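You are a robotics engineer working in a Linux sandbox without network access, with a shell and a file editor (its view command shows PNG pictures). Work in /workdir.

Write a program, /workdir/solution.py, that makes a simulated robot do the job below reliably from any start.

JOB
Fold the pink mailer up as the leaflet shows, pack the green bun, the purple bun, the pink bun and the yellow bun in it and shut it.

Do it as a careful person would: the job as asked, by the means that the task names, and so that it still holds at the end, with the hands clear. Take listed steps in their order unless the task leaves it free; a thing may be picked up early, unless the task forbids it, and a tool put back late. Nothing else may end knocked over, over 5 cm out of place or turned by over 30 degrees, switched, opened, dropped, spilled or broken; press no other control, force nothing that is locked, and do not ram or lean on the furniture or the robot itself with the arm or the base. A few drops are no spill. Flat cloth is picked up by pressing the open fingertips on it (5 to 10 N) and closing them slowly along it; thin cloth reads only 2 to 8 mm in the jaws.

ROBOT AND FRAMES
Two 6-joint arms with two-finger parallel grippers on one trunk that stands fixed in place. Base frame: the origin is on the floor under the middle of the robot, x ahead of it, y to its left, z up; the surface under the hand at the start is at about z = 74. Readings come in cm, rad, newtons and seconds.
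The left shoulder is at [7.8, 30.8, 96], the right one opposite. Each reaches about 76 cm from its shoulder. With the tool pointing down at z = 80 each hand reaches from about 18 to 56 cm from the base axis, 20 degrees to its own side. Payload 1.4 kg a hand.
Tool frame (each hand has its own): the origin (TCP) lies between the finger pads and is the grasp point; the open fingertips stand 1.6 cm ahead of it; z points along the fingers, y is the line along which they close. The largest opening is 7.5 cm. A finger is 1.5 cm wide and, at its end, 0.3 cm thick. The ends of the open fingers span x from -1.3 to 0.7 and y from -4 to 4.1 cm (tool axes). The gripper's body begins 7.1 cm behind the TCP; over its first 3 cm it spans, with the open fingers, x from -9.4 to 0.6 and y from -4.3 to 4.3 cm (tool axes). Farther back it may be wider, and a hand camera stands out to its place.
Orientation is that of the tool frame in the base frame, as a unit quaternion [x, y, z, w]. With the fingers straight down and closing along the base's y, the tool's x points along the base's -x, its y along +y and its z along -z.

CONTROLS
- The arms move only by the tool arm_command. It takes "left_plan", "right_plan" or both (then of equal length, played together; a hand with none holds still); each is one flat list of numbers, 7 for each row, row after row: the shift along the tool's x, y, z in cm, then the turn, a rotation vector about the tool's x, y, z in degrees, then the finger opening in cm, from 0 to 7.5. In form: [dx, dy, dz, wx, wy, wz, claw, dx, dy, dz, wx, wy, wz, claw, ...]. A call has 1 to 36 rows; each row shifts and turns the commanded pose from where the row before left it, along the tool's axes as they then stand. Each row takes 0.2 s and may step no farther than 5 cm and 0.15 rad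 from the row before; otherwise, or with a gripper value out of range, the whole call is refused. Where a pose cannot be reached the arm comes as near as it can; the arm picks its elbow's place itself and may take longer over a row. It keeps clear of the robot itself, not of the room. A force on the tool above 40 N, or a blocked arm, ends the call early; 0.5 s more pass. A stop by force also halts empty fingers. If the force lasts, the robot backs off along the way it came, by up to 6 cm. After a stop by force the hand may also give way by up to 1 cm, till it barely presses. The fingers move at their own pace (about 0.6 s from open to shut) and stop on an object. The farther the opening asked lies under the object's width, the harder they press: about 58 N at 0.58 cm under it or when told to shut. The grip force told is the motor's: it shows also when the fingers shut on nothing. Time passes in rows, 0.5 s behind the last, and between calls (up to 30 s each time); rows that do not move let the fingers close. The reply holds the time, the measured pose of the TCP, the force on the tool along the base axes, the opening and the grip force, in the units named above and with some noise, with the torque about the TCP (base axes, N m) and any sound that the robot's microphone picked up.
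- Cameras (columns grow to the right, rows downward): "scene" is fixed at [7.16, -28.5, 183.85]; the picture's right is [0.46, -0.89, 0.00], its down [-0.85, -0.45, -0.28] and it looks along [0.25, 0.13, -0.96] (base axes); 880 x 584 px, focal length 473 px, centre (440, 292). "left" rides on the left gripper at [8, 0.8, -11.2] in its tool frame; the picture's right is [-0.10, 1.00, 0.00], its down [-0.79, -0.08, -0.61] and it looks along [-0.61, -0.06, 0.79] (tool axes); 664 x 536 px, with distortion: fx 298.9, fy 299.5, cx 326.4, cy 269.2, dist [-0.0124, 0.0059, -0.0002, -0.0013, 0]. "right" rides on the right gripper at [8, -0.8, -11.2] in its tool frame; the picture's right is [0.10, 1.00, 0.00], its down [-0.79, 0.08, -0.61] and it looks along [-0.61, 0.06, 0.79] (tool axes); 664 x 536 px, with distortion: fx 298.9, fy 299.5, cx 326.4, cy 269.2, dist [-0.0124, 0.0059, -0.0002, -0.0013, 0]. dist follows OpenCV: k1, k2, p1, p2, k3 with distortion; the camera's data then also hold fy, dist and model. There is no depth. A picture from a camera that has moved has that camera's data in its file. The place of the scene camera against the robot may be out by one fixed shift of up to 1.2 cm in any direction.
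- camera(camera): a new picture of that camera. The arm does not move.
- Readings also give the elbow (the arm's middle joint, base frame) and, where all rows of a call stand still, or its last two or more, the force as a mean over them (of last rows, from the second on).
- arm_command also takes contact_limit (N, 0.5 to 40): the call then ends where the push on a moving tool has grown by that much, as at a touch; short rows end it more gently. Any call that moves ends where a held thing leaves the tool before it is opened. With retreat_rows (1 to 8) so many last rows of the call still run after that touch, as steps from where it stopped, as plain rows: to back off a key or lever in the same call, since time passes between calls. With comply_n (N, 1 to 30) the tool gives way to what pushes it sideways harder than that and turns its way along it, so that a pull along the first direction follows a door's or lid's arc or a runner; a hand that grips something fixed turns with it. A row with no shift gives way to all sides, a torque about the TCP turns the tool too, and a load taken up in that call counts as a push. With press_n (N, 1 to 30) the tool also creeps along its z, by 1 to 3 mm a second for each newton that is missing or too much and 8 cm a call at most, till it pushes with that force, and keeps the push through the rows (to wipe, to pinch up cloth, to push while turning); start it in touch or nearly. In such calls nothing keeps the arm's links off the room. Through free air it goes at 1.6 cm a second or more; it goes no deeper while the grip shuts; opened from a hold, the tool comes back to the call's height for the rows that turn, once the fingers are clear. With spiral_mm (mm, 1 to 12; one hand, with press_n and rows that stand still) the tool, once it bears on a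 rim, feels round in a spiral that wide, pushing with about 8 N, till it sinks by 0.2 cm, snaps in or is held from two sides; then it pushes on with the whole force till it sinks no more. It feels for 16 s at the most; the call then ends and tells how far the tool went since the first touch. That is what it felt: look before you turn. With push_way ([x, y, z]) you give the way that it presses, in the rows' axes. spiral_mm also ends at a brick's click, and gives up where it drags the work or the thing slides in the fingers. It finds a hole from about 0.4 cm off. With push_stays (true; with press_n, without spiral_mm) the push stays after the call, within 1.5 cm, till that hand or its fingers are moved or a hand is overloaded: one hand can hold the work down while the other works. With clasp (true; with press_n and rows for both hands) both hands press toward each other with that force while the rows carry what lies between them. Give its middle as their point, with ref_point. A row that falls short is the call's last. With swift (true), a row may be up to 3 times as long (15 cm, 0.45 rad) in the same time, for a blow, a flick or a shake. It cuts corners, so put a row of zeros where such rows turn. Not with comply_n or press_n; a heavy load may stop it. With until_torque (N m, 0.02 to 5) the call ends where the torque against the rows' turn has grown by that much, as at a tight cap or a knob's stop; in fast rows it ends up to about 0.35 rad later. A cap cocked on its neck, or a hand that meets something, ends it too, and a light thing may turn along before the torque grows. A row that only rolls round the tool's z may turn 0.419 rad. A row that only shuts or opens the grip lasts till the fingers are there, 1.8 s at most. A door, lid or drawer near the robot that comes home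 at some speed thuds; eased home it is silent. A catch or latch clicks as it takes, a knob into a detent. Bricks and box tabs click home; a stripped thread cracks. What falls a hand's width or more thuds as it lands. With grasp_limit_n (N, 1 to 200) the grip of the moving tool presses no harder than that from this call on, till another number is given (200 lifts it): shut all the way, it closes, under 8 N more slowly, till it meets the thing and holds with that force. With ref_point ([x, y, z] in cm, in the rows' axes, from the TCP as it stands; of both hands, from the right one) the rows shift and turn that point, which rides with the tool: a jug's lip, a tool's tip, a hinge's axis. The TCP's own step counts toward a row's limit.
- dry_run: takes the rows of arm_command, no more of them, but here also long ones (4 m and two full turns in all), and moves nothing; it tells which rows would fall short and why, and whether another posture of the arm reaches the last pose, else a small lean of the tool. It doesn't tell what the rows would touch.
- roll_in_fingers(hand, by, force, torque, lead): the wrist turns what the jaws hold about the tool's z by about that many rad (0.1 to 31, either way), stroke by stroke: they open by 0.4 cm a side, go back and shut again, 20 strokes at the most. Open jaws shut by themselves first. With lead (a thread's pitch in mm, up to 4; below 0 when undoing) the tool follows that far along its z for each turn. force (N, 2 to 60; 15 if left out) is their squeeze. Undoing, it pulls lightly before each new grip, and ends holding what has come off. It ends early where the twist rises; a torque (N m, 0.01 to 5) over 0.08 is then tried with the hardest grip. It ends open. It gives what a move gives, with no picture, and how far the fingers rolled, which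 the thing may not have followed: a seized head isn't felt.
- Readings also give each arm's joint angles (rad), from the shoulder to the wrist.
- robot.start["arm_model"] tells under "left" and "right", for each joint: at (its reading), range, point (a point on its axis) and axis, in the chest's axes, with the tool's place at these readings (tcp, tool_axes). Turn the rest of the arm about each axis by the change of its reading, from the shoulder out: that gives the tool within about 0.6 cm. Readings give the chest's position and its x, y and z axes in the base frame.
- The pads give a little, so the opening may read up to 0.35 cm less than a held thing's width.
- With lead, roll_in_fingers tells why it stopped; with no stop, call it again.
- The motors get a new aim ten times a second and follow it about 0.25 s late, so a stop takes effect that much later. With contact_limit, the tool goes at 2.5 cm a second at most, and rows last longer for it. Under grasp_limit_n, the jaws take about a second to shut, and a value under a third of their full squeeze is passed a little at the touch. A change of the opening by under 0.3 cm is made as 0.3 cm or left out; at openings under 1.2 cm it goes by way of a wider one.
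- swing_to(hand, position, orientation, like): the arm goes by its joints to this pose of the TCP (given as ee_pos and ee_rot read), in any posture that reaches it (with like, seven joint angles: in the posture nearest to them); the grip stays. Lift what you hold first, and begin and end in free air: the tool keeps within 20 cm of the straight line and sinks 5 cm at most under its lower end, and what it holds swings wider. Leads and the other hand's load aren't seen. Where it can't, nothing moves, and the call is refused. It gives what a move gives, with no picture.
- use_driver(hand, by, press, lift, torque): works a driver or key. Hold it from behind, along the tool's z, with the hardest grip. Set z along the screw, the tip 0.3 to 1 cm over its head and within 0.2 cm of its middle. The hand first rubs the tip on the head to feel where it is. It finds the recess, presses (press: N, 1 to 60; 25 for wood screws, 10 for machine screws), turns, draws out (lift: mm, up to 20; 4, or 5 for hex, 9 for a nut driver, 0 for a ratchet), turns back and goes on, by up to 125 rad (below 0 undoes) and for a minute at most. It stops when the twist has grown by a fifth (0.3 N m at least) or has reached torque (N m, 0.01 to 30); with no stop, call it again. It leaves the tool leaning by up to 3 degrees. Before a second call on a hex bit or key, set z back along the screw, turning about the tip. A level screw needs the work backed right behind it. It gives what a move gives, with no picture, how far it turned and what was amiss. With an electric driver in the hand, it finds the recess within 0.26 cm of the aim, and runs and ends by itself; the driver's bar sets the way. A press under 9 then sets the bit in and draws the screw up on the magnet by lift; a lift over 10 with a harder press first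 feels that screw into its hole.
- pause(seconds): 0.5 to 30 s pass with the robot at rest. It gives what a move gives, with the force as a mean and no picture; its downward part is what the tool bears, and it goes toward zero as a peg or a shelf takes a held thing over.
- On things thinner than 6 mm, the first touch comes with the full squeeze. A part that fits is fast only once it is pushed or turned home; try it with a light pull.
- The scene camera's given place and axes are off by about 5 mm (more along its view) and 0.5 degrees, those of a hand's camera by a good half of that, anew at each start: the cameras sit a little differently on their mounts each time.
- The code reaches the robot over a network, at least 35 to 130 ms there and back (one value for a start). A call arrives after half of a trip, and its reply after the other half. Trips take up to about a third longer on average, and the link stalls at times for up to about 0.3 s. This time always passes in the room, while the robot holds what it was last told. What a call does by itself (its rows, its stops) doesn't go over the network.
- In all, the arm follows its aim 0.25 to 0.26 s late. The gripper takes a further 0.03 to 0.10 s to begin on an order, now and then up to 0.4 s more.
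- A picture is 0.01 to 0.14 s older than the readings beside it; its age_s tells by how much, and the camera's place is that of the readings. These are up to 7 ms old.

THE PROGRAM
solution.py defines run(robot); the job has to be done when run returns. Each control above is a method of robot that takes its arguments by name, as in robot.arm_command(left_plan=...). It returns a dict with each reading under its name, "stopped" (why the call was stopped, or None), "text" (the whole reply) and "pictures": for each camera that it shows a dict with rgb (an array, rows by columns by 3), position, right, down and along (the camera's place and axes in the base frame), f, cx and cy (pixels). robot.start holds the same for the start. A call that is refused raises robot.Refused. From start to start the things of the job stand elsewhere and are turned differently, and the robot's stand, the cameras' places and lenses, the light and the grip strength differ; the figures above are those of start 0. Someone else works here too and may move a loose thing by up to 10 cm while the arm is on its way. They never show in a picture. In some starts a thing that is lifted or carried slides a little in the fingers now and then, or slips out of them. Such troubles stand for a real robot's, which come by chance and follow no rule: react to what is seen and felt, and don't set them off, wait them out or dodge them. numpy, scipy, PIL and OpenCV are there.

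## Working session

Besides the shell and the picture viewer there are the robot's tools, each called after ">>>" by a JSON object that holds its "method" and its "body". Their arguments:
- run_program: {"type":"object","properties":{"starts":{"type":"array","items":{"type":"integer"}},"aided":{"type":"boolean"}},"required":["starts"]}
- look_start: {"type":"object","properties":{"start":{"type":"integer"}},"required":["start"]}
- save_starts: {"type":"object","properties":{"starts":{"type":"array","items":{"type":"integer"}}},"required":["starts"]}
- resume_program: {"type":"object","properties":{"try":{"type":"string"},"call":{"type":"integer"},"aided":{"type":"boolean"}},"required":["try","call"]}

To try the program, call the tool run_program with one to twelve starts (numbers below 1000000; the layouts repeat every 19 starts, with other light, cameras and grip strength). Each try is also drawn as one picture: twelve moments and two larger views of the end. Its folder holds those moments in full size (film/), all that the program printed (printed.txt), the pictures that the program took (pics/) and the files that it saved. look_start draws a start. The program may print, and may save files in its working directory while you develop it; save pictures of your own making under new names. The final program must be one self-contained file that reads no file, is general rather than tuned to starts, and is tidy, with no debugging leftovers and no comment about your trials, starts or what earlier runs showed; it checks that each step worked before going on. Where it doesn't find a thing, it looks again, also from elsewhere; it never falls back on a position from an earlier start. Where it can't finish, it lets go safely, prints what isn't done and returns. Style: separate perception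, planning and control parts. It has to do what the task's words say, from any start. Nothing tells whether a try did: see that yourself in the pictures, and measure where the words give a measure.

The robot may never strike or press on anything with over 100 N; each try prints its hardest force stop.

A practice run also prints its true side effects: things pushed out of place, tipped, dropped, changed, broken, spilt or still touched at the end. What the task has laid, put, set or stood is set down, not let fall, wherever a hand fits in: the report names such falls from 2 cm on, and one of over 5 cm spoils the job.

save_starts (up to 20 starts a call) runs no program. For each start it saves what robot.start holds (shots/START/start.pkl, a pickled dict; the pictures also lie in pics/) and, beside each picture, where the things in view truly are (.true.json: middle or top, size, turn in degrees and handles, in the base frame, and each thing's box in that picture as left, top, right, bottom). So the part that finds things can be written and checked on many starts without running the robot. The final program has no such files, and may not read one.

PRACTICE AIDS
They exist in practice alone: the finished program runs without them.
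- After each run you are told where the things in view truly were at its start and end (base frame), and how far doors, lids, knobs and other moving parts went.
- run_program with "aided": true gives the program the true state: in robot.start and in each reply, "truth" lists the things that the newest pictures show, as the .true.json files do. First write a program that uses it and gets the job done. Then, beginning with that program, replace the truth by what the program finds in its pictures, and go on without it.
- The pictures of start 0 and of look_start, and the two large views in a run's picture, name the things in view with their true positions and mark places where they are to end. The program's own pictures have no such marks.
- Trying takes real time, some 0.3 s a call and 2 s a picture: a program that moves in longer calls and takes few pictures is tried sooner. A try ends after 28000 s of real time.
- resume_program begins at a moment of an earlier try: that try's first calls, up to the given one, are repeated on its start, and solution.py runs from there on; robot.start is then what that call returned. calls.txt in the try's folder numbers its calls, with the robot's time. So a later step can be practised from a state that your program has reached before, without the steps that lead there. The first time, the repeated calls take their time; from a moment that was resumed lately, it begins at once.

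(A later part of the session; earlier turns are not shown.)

```bash
cd /workdir; d=$(ls -d runs/* | tail -1); echo $d; grep -v '^cal' $d/log.txt | sed -E 's/ (rbe|rfe|riw|row|rwt|lbe|lfe|liw|low|lwt|lo|lt|li|ro|rt|ri)=[0-9.]+//g' | cut -c1-300
```

```text
runs/048_start10
stand [ 40 -10 -10] [ 40.  -2. -10.] 0.43
t537 #314 led w 0.20 r p -5.3 -9.8 4.8 e -0.23 -0.54 -0.36 r -0.1 0.2 0.0 F -1 0 -0 | (41.1 -2.4 -10) bw=89.4 fw=90.8 l=-1.0 rlw=11.7 tf=3.6
t538 #315 led w 0.20 r p -5.3 -9.8 4.6 e -0.21 -0.55 0.05 r -0.2 0.4 0.1 F -2 -3 14 | (41.1 -2.4 -10) bw=89.4 fw=90.9 l=-1.0 rlw=11.7 tf=3.6
t542 #317 see l 39.93 -2.37 -9.9 moved [-0.   -0.38  0.08] share 0.78/81 f=89 b=90 t=3 lw=86 rw=9 | (41.1 -2.4 -10) bw=89.4 fw=90.9 llw=86.0 rlw=11.7 tf=3.6
t545 #319 pinch 0.20 l p 5.2 9.3 19.3 e 0.01 0.10 -1.07 r -0.9 -0.1 -0.3 F -1 -0 -0 | (41.1 -2.4 -10) bw=89.5 fw=91.0 llw=86.0 l=-0.9 rlw=11.7 tf=3.4
  !! call 320 ['the right forearm leant on something, up to 11 N']
t549 #320 led w 0.20 l p 1.4 9.2 16.4 e 0.02 0.02 -0.41 r -0.5 -0.7 -1.0 F -1 6 10 | (41.5 -2.4 -10) fw=89.9 llw=85.9 l=5.9 rlw=11.7 tf=79.1
t549 #321 peak l p 1.4 9.2 16.4 e 0.02 0.02 -0.41 r -0.5 -0.7 -1.0 F -1 6 10 | (41.5 -2.4 -10) fw=89.9 llw=85.9 l=5.9 rlw=11.7 tf=79.2
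  !! call 323 ['the right forearm leant on something, up to 20 N']
t558 #323 led w 0.20 l p 2.5 9.4 18.2 e 0.15 0.17 -0.89 r 0.1 -2.7 -1.2 F -1 3 0 | (41.7 -2.4 -11 tilt1) bw=90.5 fw=89.4 llw=85.9 l=5.2 rlw=11.7 tf=47.1
  !! call 324 ['the right forearm leant on something, up to 19 N']
best pose left 0 1.50
stand [34  0  0] [ 33.   6. -18.] 1.50
t566 #326 led w 0.20 r p -5.3 -9.7 4.8 e -0.09 -0.44 -0.35 r -0.6 0.2 0.6 F 0 -2 0 | (34.2 5.6 -18) bw=90.5 fw=89.9 llw=85.9 l=1.6 rlw=11.6 tf=45.7
t566 #327 led w 0.20 r p -5.3 -9.7 4.7 e -0.15 -0.36 -0.31 r -0.5 0.2 0.6 F -0 -1 7 | (34.2 5.7 -18) bw=90.5 fw=89.9 llw=85.9 l=1.6 rlw=11.6 tf=45.7
best pose right 0 1.50
t572 #332 see lrs 32.72 5.96 -17.5 moved [-0.25 -0.12  0.48] share 0.62/765 f=92 b=90 t=48 lw=86 rw=12 | (34.2 5.7 -18) fw=89.9 llw=85.9 l=1.5 rlw=11.6 tf=45.6
t576 #334 see l 32.85 5.95 -17.3 moved [0.13 0.03 0.18] share 0.58/109 f=89 b=89 l=3 t=48 lw=86 rw=11 | (34.2 5.7 -18) bw=90.5 fw=89.9 llw=85.9 l=1.5 rlw=11.6 tf=45.6
t579 #336 pinch 0.20 l p -5.0 9.2 4.1 e 0.23 -0.13 -0.94 r -1.0 -0.5 -0.6 F 0 0 0 | (34.4 5.5 -18 tilt3) bw=90.2 fw=86.3 llw=85.9 l=1.4 tf=68.7
t580 #337 led w 0.20 l p -5.2 9.1 4.1 e 0.16 -0.22 -0.98 r -1.0 -0.1 -0.7 F 2 -0 -0 | (34.2 5.4 -18 tilt2) bw=90.1 fw=86.3 llw=85.9 l=1.5 tf=68.7
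stand [32.85 -5.95 17.34] [30.85  6.05 -6.66] 0.25
t583 #338 led w 0.20 l p -5.4 9.1 4.5 e -0.09 -0.20 -0.62 r -0.7 0.4 -0.6 F -0 1 -0 | (32.0 -6.6 5 tilt1) bw=90.2 fw=88.7 llw=85.9 l=1.5 tf=45.7
t584 #339 led w 0.20 l p -5.4 9.2 3.9 e -0.07 -0.13 -0.64 r -0.6 0.5 -0.6 F -1 1 1 | (32.0 -6.5 6 tilt1) bw=90.2 fw=88.8 llw=85.9 l=1.5 tf=45.7
t587 #341 see r 30.53 -6.35 5.7 moved [-0.36 -0.26 -0.99] share 0.47/124 f=88 b=91 t=46 lw=86 rw=10 | (32.0 -6.5 6 tilt1) bw=90.2 fw=88.8 llw=85.9 rlw=11.6
t592 #342 ear pushed r p 0.7 -9.8 12.1 e -0.48 -0.36 -0.50 r -0.3 1.0 0.5 F 1 -2 -0 | (32.1 -6.4 6 tilt1) fw=89.0 rlw=131.0
t593 #344 ear insisted r p 1.2 -9.3 12.6 e -0.53 -0.27 -0.49 r -0.3 0.6 0.5 F -1 -1 -0 | (32.1 -6.4 6 tilt1) fw=88.9 rlw=137.3 tf=45.5
t601 #347 see r 30.56 -6.55 6.5 moved [ 0.02 -0.2   0.82] share 0.57/144 f=90 b=89 t=46 lw=86 rw=81 | (32.1 -6.4 6 tilt1) bw=89.9 fw=88.9 llw=85.9 rlw=80.2
best pose right 1 1.49
stand [34  0  0] [ 32.   8. -18.] 1.50
t606 #349 led w 0.20 l p -5.3 9.2 4.4 e -0.12 -0.05 -0.72 r -0.5 0.7 -0.7 F -1 -0 -0 | (33.3 -8.3 17 tilt1) bw=89.9 fw=88.9 llw=85.9 tf=45.5
t607 #350 led w 0.20 l p -5.3 9.3 4.4 e -0.09 -0.03 -0.67 r -0.5 0.7 -0.5 F 0 1 -1 | (33.3 -8.3 17 tilt1) bw=89.9 fw=88.9 llw=85.9 tf=45.5
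best pose left 0 1.50
t612 #355 see lrs 31.84 -7.99 17.0 moved [-0.14  0.06 -1.03] share 0.62/765 f=90 b=89 t=45 lw=87 rw=79 | (33.3 -8.3 17) llw=85.8 rlw=80.1 tf=45.5
== checkpoint ready call 355 t 612.10 (33.3 -8.3 17) llw=85.8 rlw=80.1 tf=45.5
t615 #357 see r 31.78 -8.11 17.4 moved [-0.1 -0.1  0.4] share 0.63/108 f=89 b=88 t=48 lw=88 rw=79 | (33.3 -8.3 17) bw=89.9 fw=89.1 llw=85.8 rlw=80.1 tf=45.5
t617 #359 behind w 7.5 r p 2.3 -0.4 14.9 e -0.45 -0.12 -0.59 r 0.1 0.6 0.1 F 1 1 1 | (33.3 -8.3 17) bw=89.9 fw=89.1 llw=85.8 rlw=80.1 tf=45.5
t619 #361 lid 30 w 7.5 r p -2.7 -0.4 14.5 e -0.25 -0.15 -0.35 r -0.4 -0.1 0.4 F -1 -0 -0 | (29.6 -9.5 18 tilt1) bw=90.3 fw=89.3 llw=85.8 l=1.9 rlw=80.1 tf=45.4
t621 #363 lid 55 w 7.5 r p -3.4 -0.5 13.4 e 1.40 -0.24 0.53 r -0.6 -4.6 0.7 F -0 -4 21 | (28.6 -9.7 16 tilt2) bw=90.6 fw=89.4 llw=85.8 l=2.0 rlw=80.1 tf=51.1
t622 #365 touch w 7.5 r p -1.1 -0.6 13.5 e 2.14 -0.33 0.31 r -0.4 -6.4 0.5 F 2 -4 21 | (28.7 -9.7 16 tilt12) bw=90.6 fw=89.4 llw=85.8 l=2.0 rlw=80.1 tf=53.3
t623 #367 53 70 w 7.5 r p -1.4 -0.6 13.2 e 1.69 -0.27 0.43 r -0.4 -4.9 0.4 F 1 -1 16 | (28.6 -9.7 16 tilt8) bw=90.5 fw=89.4 llw=85.8 l=2.0 rlw=80.1 tf=60.2
t625 #369 51 95 w 7.2 r p -1.6 -0.4 12.9 e 1.20 -0.11 0.51 r -0.2 -4.0 0.2 F 1 -0 11 | (28.5 -9.7 15 tilt5) bw=90.5 fw=89.4 llw=85.8 l=2.0 rlw=80.1 tf=66.1
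t626 #371 50 116 w 7.2 r p -1.7 -0.4 12.5 e 0.81 -0.15 0.44 r -0.3 -3.0 0.2 F -1 -1 8 | (28.4 -9.7 15 tilt1) bw=90.5 fw=89.4 llw=85.8 l=2.0 tf=75.2
t628 #373 57 118 w 7.1 r p -2.1 -0.4 12.1 e 0.98 -0.10 1.08 r 0.2 -4.1 0.1 F -2 -0 11 | (28.4 -9.7 15) bw=90.5 fw=89.4 llw=85.8 l=6.5 tf=79.3
  !! call 374 ['stopped in row 2 (right hand): the held thing left the tool; the commanded pose is now the measured one']
Traceback (most recent call last):
  File "solution.py", line 1784, in run
    try: f(robot)
         ~^^^^^^^
  File "solution.py", line 1834, in run
    for lid,tuck in ((53,70),(51,95),(50,116),(57,118),(64,116)): step('%d %d'%(lid,tuck),[tuck_row(h,m,lid,tuck,2.4,3.5)])
                                                                  ~~~~^^^^^^^^^^^^^^^^^^^^^^^^^^^^^^^^^^^^^^^^^^^^^^^^^^^^^
  File "solution.py", line 1827, in step
    rig.follow(h,rows); rig.look('left'); show(job,h,tag+' w %.1f'%rig.width(h))
    ~~~~~~~~~~^^^^^^^^
  File "solution.py", line 1323, in follow
    self.play({hand: fine}, holding=False, **options)
    ~~~~~~~~~^^^^^^^^^^^^^^^^^^^^^^^^^^^^^^^^^^^^^^^^
  File "solution.py", line 1288, in play
    self.state = self.robot.arm_command(**call, **options)
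                 ~~~~~~~~~~~~~~~~~~~~~~^^^^^^^^^^^^^^^^^^^
  File "solution.py", line 1753, in call
    r = f(**kw); s.n += 1; s.see(r)
Refused: row 1 steps farther than a row can; nothing moved
```

```bash
cd /workdir/dev; ls; wc -l src/*; cat src/00_geometry* src/10_arm* src/20_mailer*
```

```text
__pycache__
build.sh
cal1.py
cal2.py
cal3.py
cal4.py
devtail.py
e1.py
e10.py
e2.py
e3.py
e4.py
e5.py
e6.py
e7.py
e8.py
e9.py
env.sh
ex1.py
ex2.py
ex3.py
ex4.py
fake.py
fit2_011_start10.pkl
fit2_011_start13.pkl
fit_011_start10.pkl
fit_011_start13.pkl
flat.py
fz.py
kin.py
layouts.pkl
mont.py
sol.py
src
util.py
vis.py
x1.py
xlib.py
  115 src/00_geometry.py
  120 src/10_arm.py
  140 src/20_mailer.py
  175 src/30_vision.py
  198 src/32_track.py
   50 src/33_things.py
  168 src/35_room.py
  231 src/37_plan.py
  139 src/40_control.py
  398 src/60_job.py
 1734 total
"""Fold a roll-end mailer, pack four buns in it and shut it (cm, degrees unless said)."""
import itertools
import re

import cv2
import numpy as np
from scipy.ndimage import map_coordinates
from scipy.optimize import least_squares
from scipy.sparse.csgraph import dijkstra
from scipy.spatial import ConvexHull, cKDTree
from scipy.spatial.transform import Rotation

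HANDS = ("left", "right")
SIDE = {"left": 1, "right": -1}
OTHER = {"left": "right", "right": "left"}
TABLE = 74.0


class Unfinished(Exception):
    """The job cannot be brought to its end."""


class Setback(Exception):
    """A move went wrong; its step may be tried again."""


# ======================================================================== geometry

def sind(a):
    return np.sin(np.radians(a))


def cosd(a):
    return np.cos(np.radians(a))


def unit(v):
    v = np.asarray(v, float)
    return v / np.linalg.norm(v)


def shift(x, y, z):
    m = np.eye(4)
    m[:3, 3] = x, y, z
    return m


def spin(axis, rad):
    """Turn about the x (0), y (1) or z (2) axis."""
    m = np.eye(4)
    j, k = (axis + 1) % 3, (axis + 2) % 3
    m[j, j] = m[k, k] = np.cos(rad)
    m[k, j] = np.sin(rad)
    m[j, k] = -m[k, j]
    return m


def turn(axis, degrees):
    return spin("xyz".index(axis), np.radians(degrees))


def twist(x):
    """Pose from a shift and a rotation vector in degrees."""
    m = shift(*x[:3])
    m[:3, :3] = cv2.Rodrigues(np.radians(np.asarray(x[3:6], float)))[0]
    return m


def untwist(m):
    return np.r_[m[:3, 3], Rotation.from_matrix(m[:3, :3]).as_rotvec(degrees=True)]


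def inverse(m):
    out = np.eye(4)
    out[:3, :3] = m[:3, :3].T
    out[:3, 3] = -m[:3, :3].T @ m[:3, 3]
    return out


def apply(m, points):
    return np.asarray(points, float) @ m[:3, :3].T + m[:3, 3]


def aim(z, x):
    """Orientation with its z along z and its x as near to x as can be."""
    z = unit(z)
    x = unit(np.asarray(x, float) - z * np.dot(x, z))
    m = np.eye(4)
    m[:3, :3] = np.stack([x, np.cross(z, x), z], 1)
    return m


def place(point, attitude, spot=(0, 0, 0)):
    """Tool pose that brings the tool's own point `spot` to `point`."""
    return shift(*point) @ attitude @ shift(*(-np.asarray(spot, float)))


def blend(a, b, s):
    m = a @ twist(np.r_[0, 0, 0, untwist(inverse(a) @ b)[3:] * s])
    m[:3, 3] = a[:3, 3] * (1 - s) + b[:3, 3] * s
    return m


def block(xs, ys, zs):
    return np.array([(x, y, z) for x in xs for y in ys for z in zs], float)


def on_table(x, y, yaw):
    return shift(x, y, TABLE) @ turn("z", yaw)


def yaw_of(m):
    return np.degrees(np.arctan2(m[1, 0], m[0, 0]))


# ======================================================================== model of the arm

JOINT_LOW = np.array([-2.583, -1.536, 0.55, -1.536, 0.035, -2.059])
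JOINT_HIGH = np.array([3.019, 2.059, 3.054, 1.536, 3.107, 2.059])
WRIST_TO_TCP = (4.4, 0.0, 16.63)
TIP = 1.6


def arm_foot(hand):
    return shift(6, 30 * SIDE[hand], 96)


def arm_frames(hand, q):
    """Frames of the six joints and of the tool."""
    s = SIDE[hand]
    frames = [arm_foot(hand) @ spin(2, -s * q[0])]
    for offset, axis, angle in (((2, 0, 0), 1, q[1]), ((0, 0, 26.4), 1, q[2]), ((-6, 0, 24.5), 1, q[3]),
                                ((0, 0, 7.4), 0, s * (np.pi / 2 - q[4])), ((0, 0, 0), 2, -s * q[5])):
        frames.append(frames[-1] @ shift(*offset) @ spin(axis, angle))
    return frames + [frames[-1] @ shift(*WRIST_TO_TCP)]


def arm_joints(hand, pose):
    """Joint angles for a tool pose, or None if it is too far."""
    s = SIDE[hand]
    wrist = pose[:3, 3] - pose[:3, :3] @ WRIST_TO_TCP - arm_foot(hand)[:3, 3]
    heading = np.arctan2(wrist[1], wrist[0])
    local = spin(2, -heading)[:3, :3] @ pose[:3, :3]
    pitch = np.arctan2(local[0, 2], local[2, 2]) % (2 * np.pi)
    swing = -np.arcsin(np.clip(local[1, 2], -1, 1))
    rest = (spin(1, pitch) @ spin(0, swing))[:3, :3].T @ local
    out = np.hypot(wrist[0], wrist[1]) - 2 - 7.4 * np.sin(pitch)
    up = wrist[2] - 7.4 * np.cos(pitch)
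    upper, fore, crank = 26.4, np.hypot(6, 24.5), np.arctan2(6, 24.5)
    cosine = (out * out + up * up - upper ** 2 - fore ** 2) / (2 * upper * fore)
    if abs(cosine) > 1:
        return None
    bend = np.arccos(cosine)
    lift = np.arctan2(out, up) - np.arctan2(fore * np.sin(bend), upper + fore * np.cos(bend))
    return np.array([-s * heading, lift, bend + crank, pitch - lift - bend - crank,
                     np.pi / 2 - s * swing, -s * np.arctan2(rest[1, 0], rest[0, 0])])


def wrist_load(hand, q):
    """Torque (N m) of the hand's weight on the two tilting joints of the wrist."""
    f = arm_frames(hand, q)
    centre = apply(f[5], (0, 0, 6))
    return np.array([np.cross(centre - f[i][:3, 3], (0, 0, -0.11)) @ axis
                     for i, axis in ((3, f[3][:3, 1]), (4, -SIDE[hand] * f[4][:3, 0]))])


class Calibration:
    """Relates the pose that an arm reads to the pose that its tool and camera truly have.

    Unknowns: six joint offsets, the arm's foot (6), the camera's mount (6), the wrist's sag (2).
    """
    MEAN = np.r_[np.zeros(18), 0.5, 0.5]
    SPREAD = np.r_[0.3, 0.6, 0.6, 4, 3, 3, 2, 1, 1, 0.3, 0.7, 0.3, 0.35, 0.35, 0.35, 0.25, 0.25, 0.25, 0.2, 0.2]

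    def __init__(self, hand, mount):
        self.hand = hand
        self.nominal_mount = mount
        self.x = self.MEAN.copy()
        self.views = []
        self.fingertips = None

    def _joint_error(self, q, x):
        error = x[:6].copy()
        error[3:5] += x[18:20] * wrist_load(self.hand, q)
        return np.radians(error)

    def _foot(self, x):
        foot = arm_foot(self.hand)
        return foot @ twist(x[6:12]) @ inverse(foot)

    def mount(self, x=None):
        x = self.x if x is None else x
        return shift(*x[12:15]) @ self.nominal_mount @ twist(np.r_[0, 0, 0, x[15:18]])

    def _tool(self, q, x):
        return self._foot(x) @ arm_frames(self.hand, q + self._joint_error(q, x))[-1]

    def frames(self, q):
        """The true frames of the joints and the tool at these readings."""
        return self._foot(self.x) @ np.array(arm_frames(self.hand, q + self._joint_error(q, self.x)))

    def true(self, read):
        q = arm_joints(self.hand, read)
        return read if q is None else self._tool(q, self.x)

    def joints_for(self, pose):
        """The joint readings at which the tool truly has this pose."""
        q = arm_joints(self.hand, inverse(self._foot(self.x)) @ pose)
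        return None if q is None else q - self._joint_error(q - np.radians(self.x[:6]), self.x)

    def read_for(self, pose):
        q = self.joints_for(pose)
        return pose if q is None else arm_frames(self.hand, q)[-1]

    def add(self, read, camera, covariance):
        """Take in a camera pose found in a picture, with its covariance in the camera's axes."""
        floor = np.diag([0.04, 0.04, 0.04, 0.08, 0.08, 0.08]) ** 2
        weight = np.linalg.cholesky(np.linalg.inv(covariance + floor)).T
        self.views.append((arm_joints(self.hand, read), inverse(camera), weight))
        self.solve()

    def solve(self):
        def residual(x):
            mount = self.mount(x)
            parts = [w @ untwist(found @ self._tool(q, x) @ mount) for q, found, w in self.views]
            if self.fingertips is not None:
                tips, seen = self.fingertips
                local = apply(inverse(mount), tips)
                parts.append((local[:, :2] / local[:, 2:] - seen).ravel() / 0.003)
            return np.concatenate(parts + [(x - self.MEAN) / self.SPREAD])

        self.x = least_squares(residual, self.x, loss="soft_l1", f_scale=2.0, x_scale=self.SPREAD,
                               ftol=1e-4, max_nfev=20).x


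# ======================================================================== model of the mailer
# The mailer's frame: origin on the table under the base's middle, x toward the lid, y to the left.

CARD = 0.3
HALF_DEPTH = 5.15
HALF_LENGTH = 12.84
WALL = 6.28
HALF_OUTLINE = np.array([
    (27.05, 0), (27.05, 9.23), (26.86, 10.0), (26.42, 10.63), (25.76, 11.06), (25.01, 11.25), (21.41, 11.25),
    (21.41, 11.75), (20.74, 11.76), (18.85, 17.1), (15.9, 17.1), (14.19, 15.87), (12.77, 14.44), (11.97, 13.07),
    (11.69, 11.8), (11.44, 11.8), (11.44, 12.55), (11.23, 12.55), (11.08, 14.77), (9.64, 17.25), (5.88, 17.25),
    (5.48, 16.87), (5.47, 12.55), (5.28, 12.55), (5.3, 19.19), (4.88, 19.19), (4.88, 19.82), (4.58, 25.94),
    (1.06, 25.94), (0.85, 26.2), (-0.85, 26.2), (-1.06, 25.94), (-4.58, 25.94), (-4.88, 19.82), (-4.88, 19.19),
    (-5.3, 19.19), (-5.28, 12.55), (-5.47, 12.55), (-5.48, 16.87), (-5.88, 17.25), (-9.64, 17.25),
    (-11.08, 14.77), (-11.23, 12.55), (-11.42, 12.55), (-11.42, 1.09), (-10.95, 0.99), (-10.65, 0.76),
    (-10.43, 0.45), (-10.33, 0)])
OUTLINE = np.vstack([HALF_OUTLINE, HALF_OUTLINE[-2:0:-1] * (1, -1)])
SLOTS = [np.array([(-1.08, 11.98), (1.08, 11.98), (1.08, 12.42), (-1.08, 12.42)]) * (1, s) for s in (1, -1)]


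class FlatBlank:
    """Signed distance (below 0 inside) to the outline of the flat blank."""
    DOTS, ORIGIN = 20, np.array([30.0, 40.0])

    def __init__(self):
        solid = np.zeros((80 * self.DOTS, 80 * self.DOTS), np.uint8)
        for polygon, value in [(OUTLINE, 1)] + [(slot, 0) for slot in SLOTS]:
            corners = np.round((polygon + self.ORIGIN)[:, ::-1] * self.DOTS * 16).astype(np.int32)
            cv2.fillPoly(solid, [corners], value, shift=4)
        inside, outside = (cv2.distanceTransform(m, cv2.DIST_L2, cv2.DIST_MASK_PRECISE) for m in (solid, 1 - solid))
        self.field = np.where(solid, 1 - inside, outside) / self.DOTS

    def distance(self, points):
        cells = (np.asarray(points)[..., :2] + self.ORIGIN) * self.DOTS
        return map_coordinates(self.field, [cells[..., 0], cells[..., 1]], order=1, mode="nearest")


BLANK = FlatBlank()


def _panels():
    """Each panel's outline, and its hinge: parent, the way it lies out when flat, how far out its crease is."""
    def whole(half):
        return np.vstack([half, np.array(half)[::-1] * (1, -1)])

    rim = HALF_OUTLINE
    shapes = {"base": whole([(5.15, HALF_LENGTH), (-5.15, HALF_LENGTH)]),
              "front": whole([(-5.15, 12.5), (-11.42, 12.5), *rim[-5:-1]]),
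              "back": whole([(11.43, 12.5), (5.15, 12.5)]),
              "lid": whole([(21.41, 11.7), (11.43, 11.7)]),
              "tuck": whole(rim[1:7])}
    hinges = {"front": ("base", (-1, 0), HALF_DEPTH), "back": ("base", (1, 0), HALF_DEPTH),
              "lid": ("back", (1, 0), 11.43), "tuck": ("lid", (1, 0), 21.41)}
    for side, s in SIDE.items():
        for name, parent, far, shape in (
                ("front ear", "front", 12.5, rim[17:23] * (-1, 1)), ("back ear", "back", 12.5, rim[17:23]),
                ("wing", "lid", 11.7, rim[8:15]),
                ("outer", "base", HALF_LENGTH, [(5.3, HALF_LENGTH), (5.3, 19.14), (-5.3, 19.14), (-5.3, HALF_LENGTH)]),
                ("top", side + " outer", 19.14, [(4.88, 19.14), (4.88, 19.8), (-4.88, 19.8), (-4.88, 19.14)]),
                ("inner", side + " top", 19.8, rim[26:34])):
            shapes[side + " " + name] = np.array(shape) * (1, s)
            hinges[side + " " + name] = (parent, (0, s), far)
    return shapes, hinges


SHAPES, HINGES = _panels()


def along_rim(polygon, spacing):
    """Evenly spread points on a polygon's sides, with the direction of the side at each."""
    points, ways = [], []
    for a, b in zip(polygon, np.roll(polygon, -1, axis=0)):
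        count = max(1, int(round(np.linalg.norm(b - a) / spacing)))
        points += [a + (b - a) * (i + 0.5) / count for i in range(count)]
        ways += [unit(b - a)] * count
    return np.array(points), np.array(ways)


def _dots(polygon):
    low, high = polygon.min(0), polygon.max(0)
    grid = [(x, y) for x in np.arange(low[0] + 0.6, high[0], 1.2) for y in np.arange(low[1] + 0.6, high[1], 1.2)
            if cv2.pointPolygonTest(polygon.astype(np.float32), (x, y), False) > 0]
    flat = np.vstack([polygon, along_rim(polygon, 0.7)[0], np.reshape(grid, (-1, 2))])
    return np.c_[flat, np.full(len(flat), CARD / 2)]


DOTS = {name: _dots(polygon) for name, polygon in SHAPES.items()}


def crease(name, angle):
    """How a panel is moved against its parent when it is folded by this angle."""
    _, (x, y), far = HINGES[name]
    centre = np.array([x * far, y * far, CARD / 2])
    m = spin(0, np.radians(y * angle)) if y else spin(1, np.radians(-x * angle))
    m[:3, 3] = centre - m[:3, :3] @ centre
    return m


def lineage(name):
    """A panel and all those by which it hangs on the base."""
    return [name] + (lineage(HINGES[name][0]) if name in HINGES else [])


class Mailer:
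    """Where the mailer stands and how far each crease is folded. The base's angle is its tilt about the back crease."""

    def __init__(self, pose, angles=None):
        self.pose = pose
        self.angles = dict(dict.fromkeys(SHAPES, 0.0), **(angles or {}))
        self._frames = {"base": pose @ shift(HALF_DEPTH, 0, 0) @ turn("y", self.angles["base"]) @ shift(-HALF_DEPTH, 0, 0)}

    def folded(self, changes):
        return Mailer(self.pose, dict(self.angles, **changes))

    def moved(self, pose):
        return Mailer(pose, self.angles)

    def locked(self):
        """The panels of the ends that are rolled over."""
        return [name for name in SHAPES for side in HANDS if name.startswith(side) and not name.endswith("wing")
                and self.angles[side + " top"] + self.angles[side + " inner"] > 170]

    def frame(self, name):
        """Takes a panel's points from the flat blank to the base frame."""
        if name not in self._frames:
            self._frames[name] = self.frame(HINGES[name][0]) @ crease(name, self.angles[name])
        return self._frames[name]

    def frames(self):
        return np.array([self.frame(name) for name in SHAPES])

    def dots(self, without=()):
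        """Points all over the card."""
        return np.vstack([apply(self.frame(name), DOTS[name]) for name in SHAPES if name not in without])


BUN, BUN_HEIGHT = 4.8, 4.0
BUN_DOTS = block(np.linspace(-BUN / 2, BUN / 2, 5), np.linspace(-BUN / 2, BUN / 2, 5), np.linspace(0.3, BUN_HEIGHT, 4))
```

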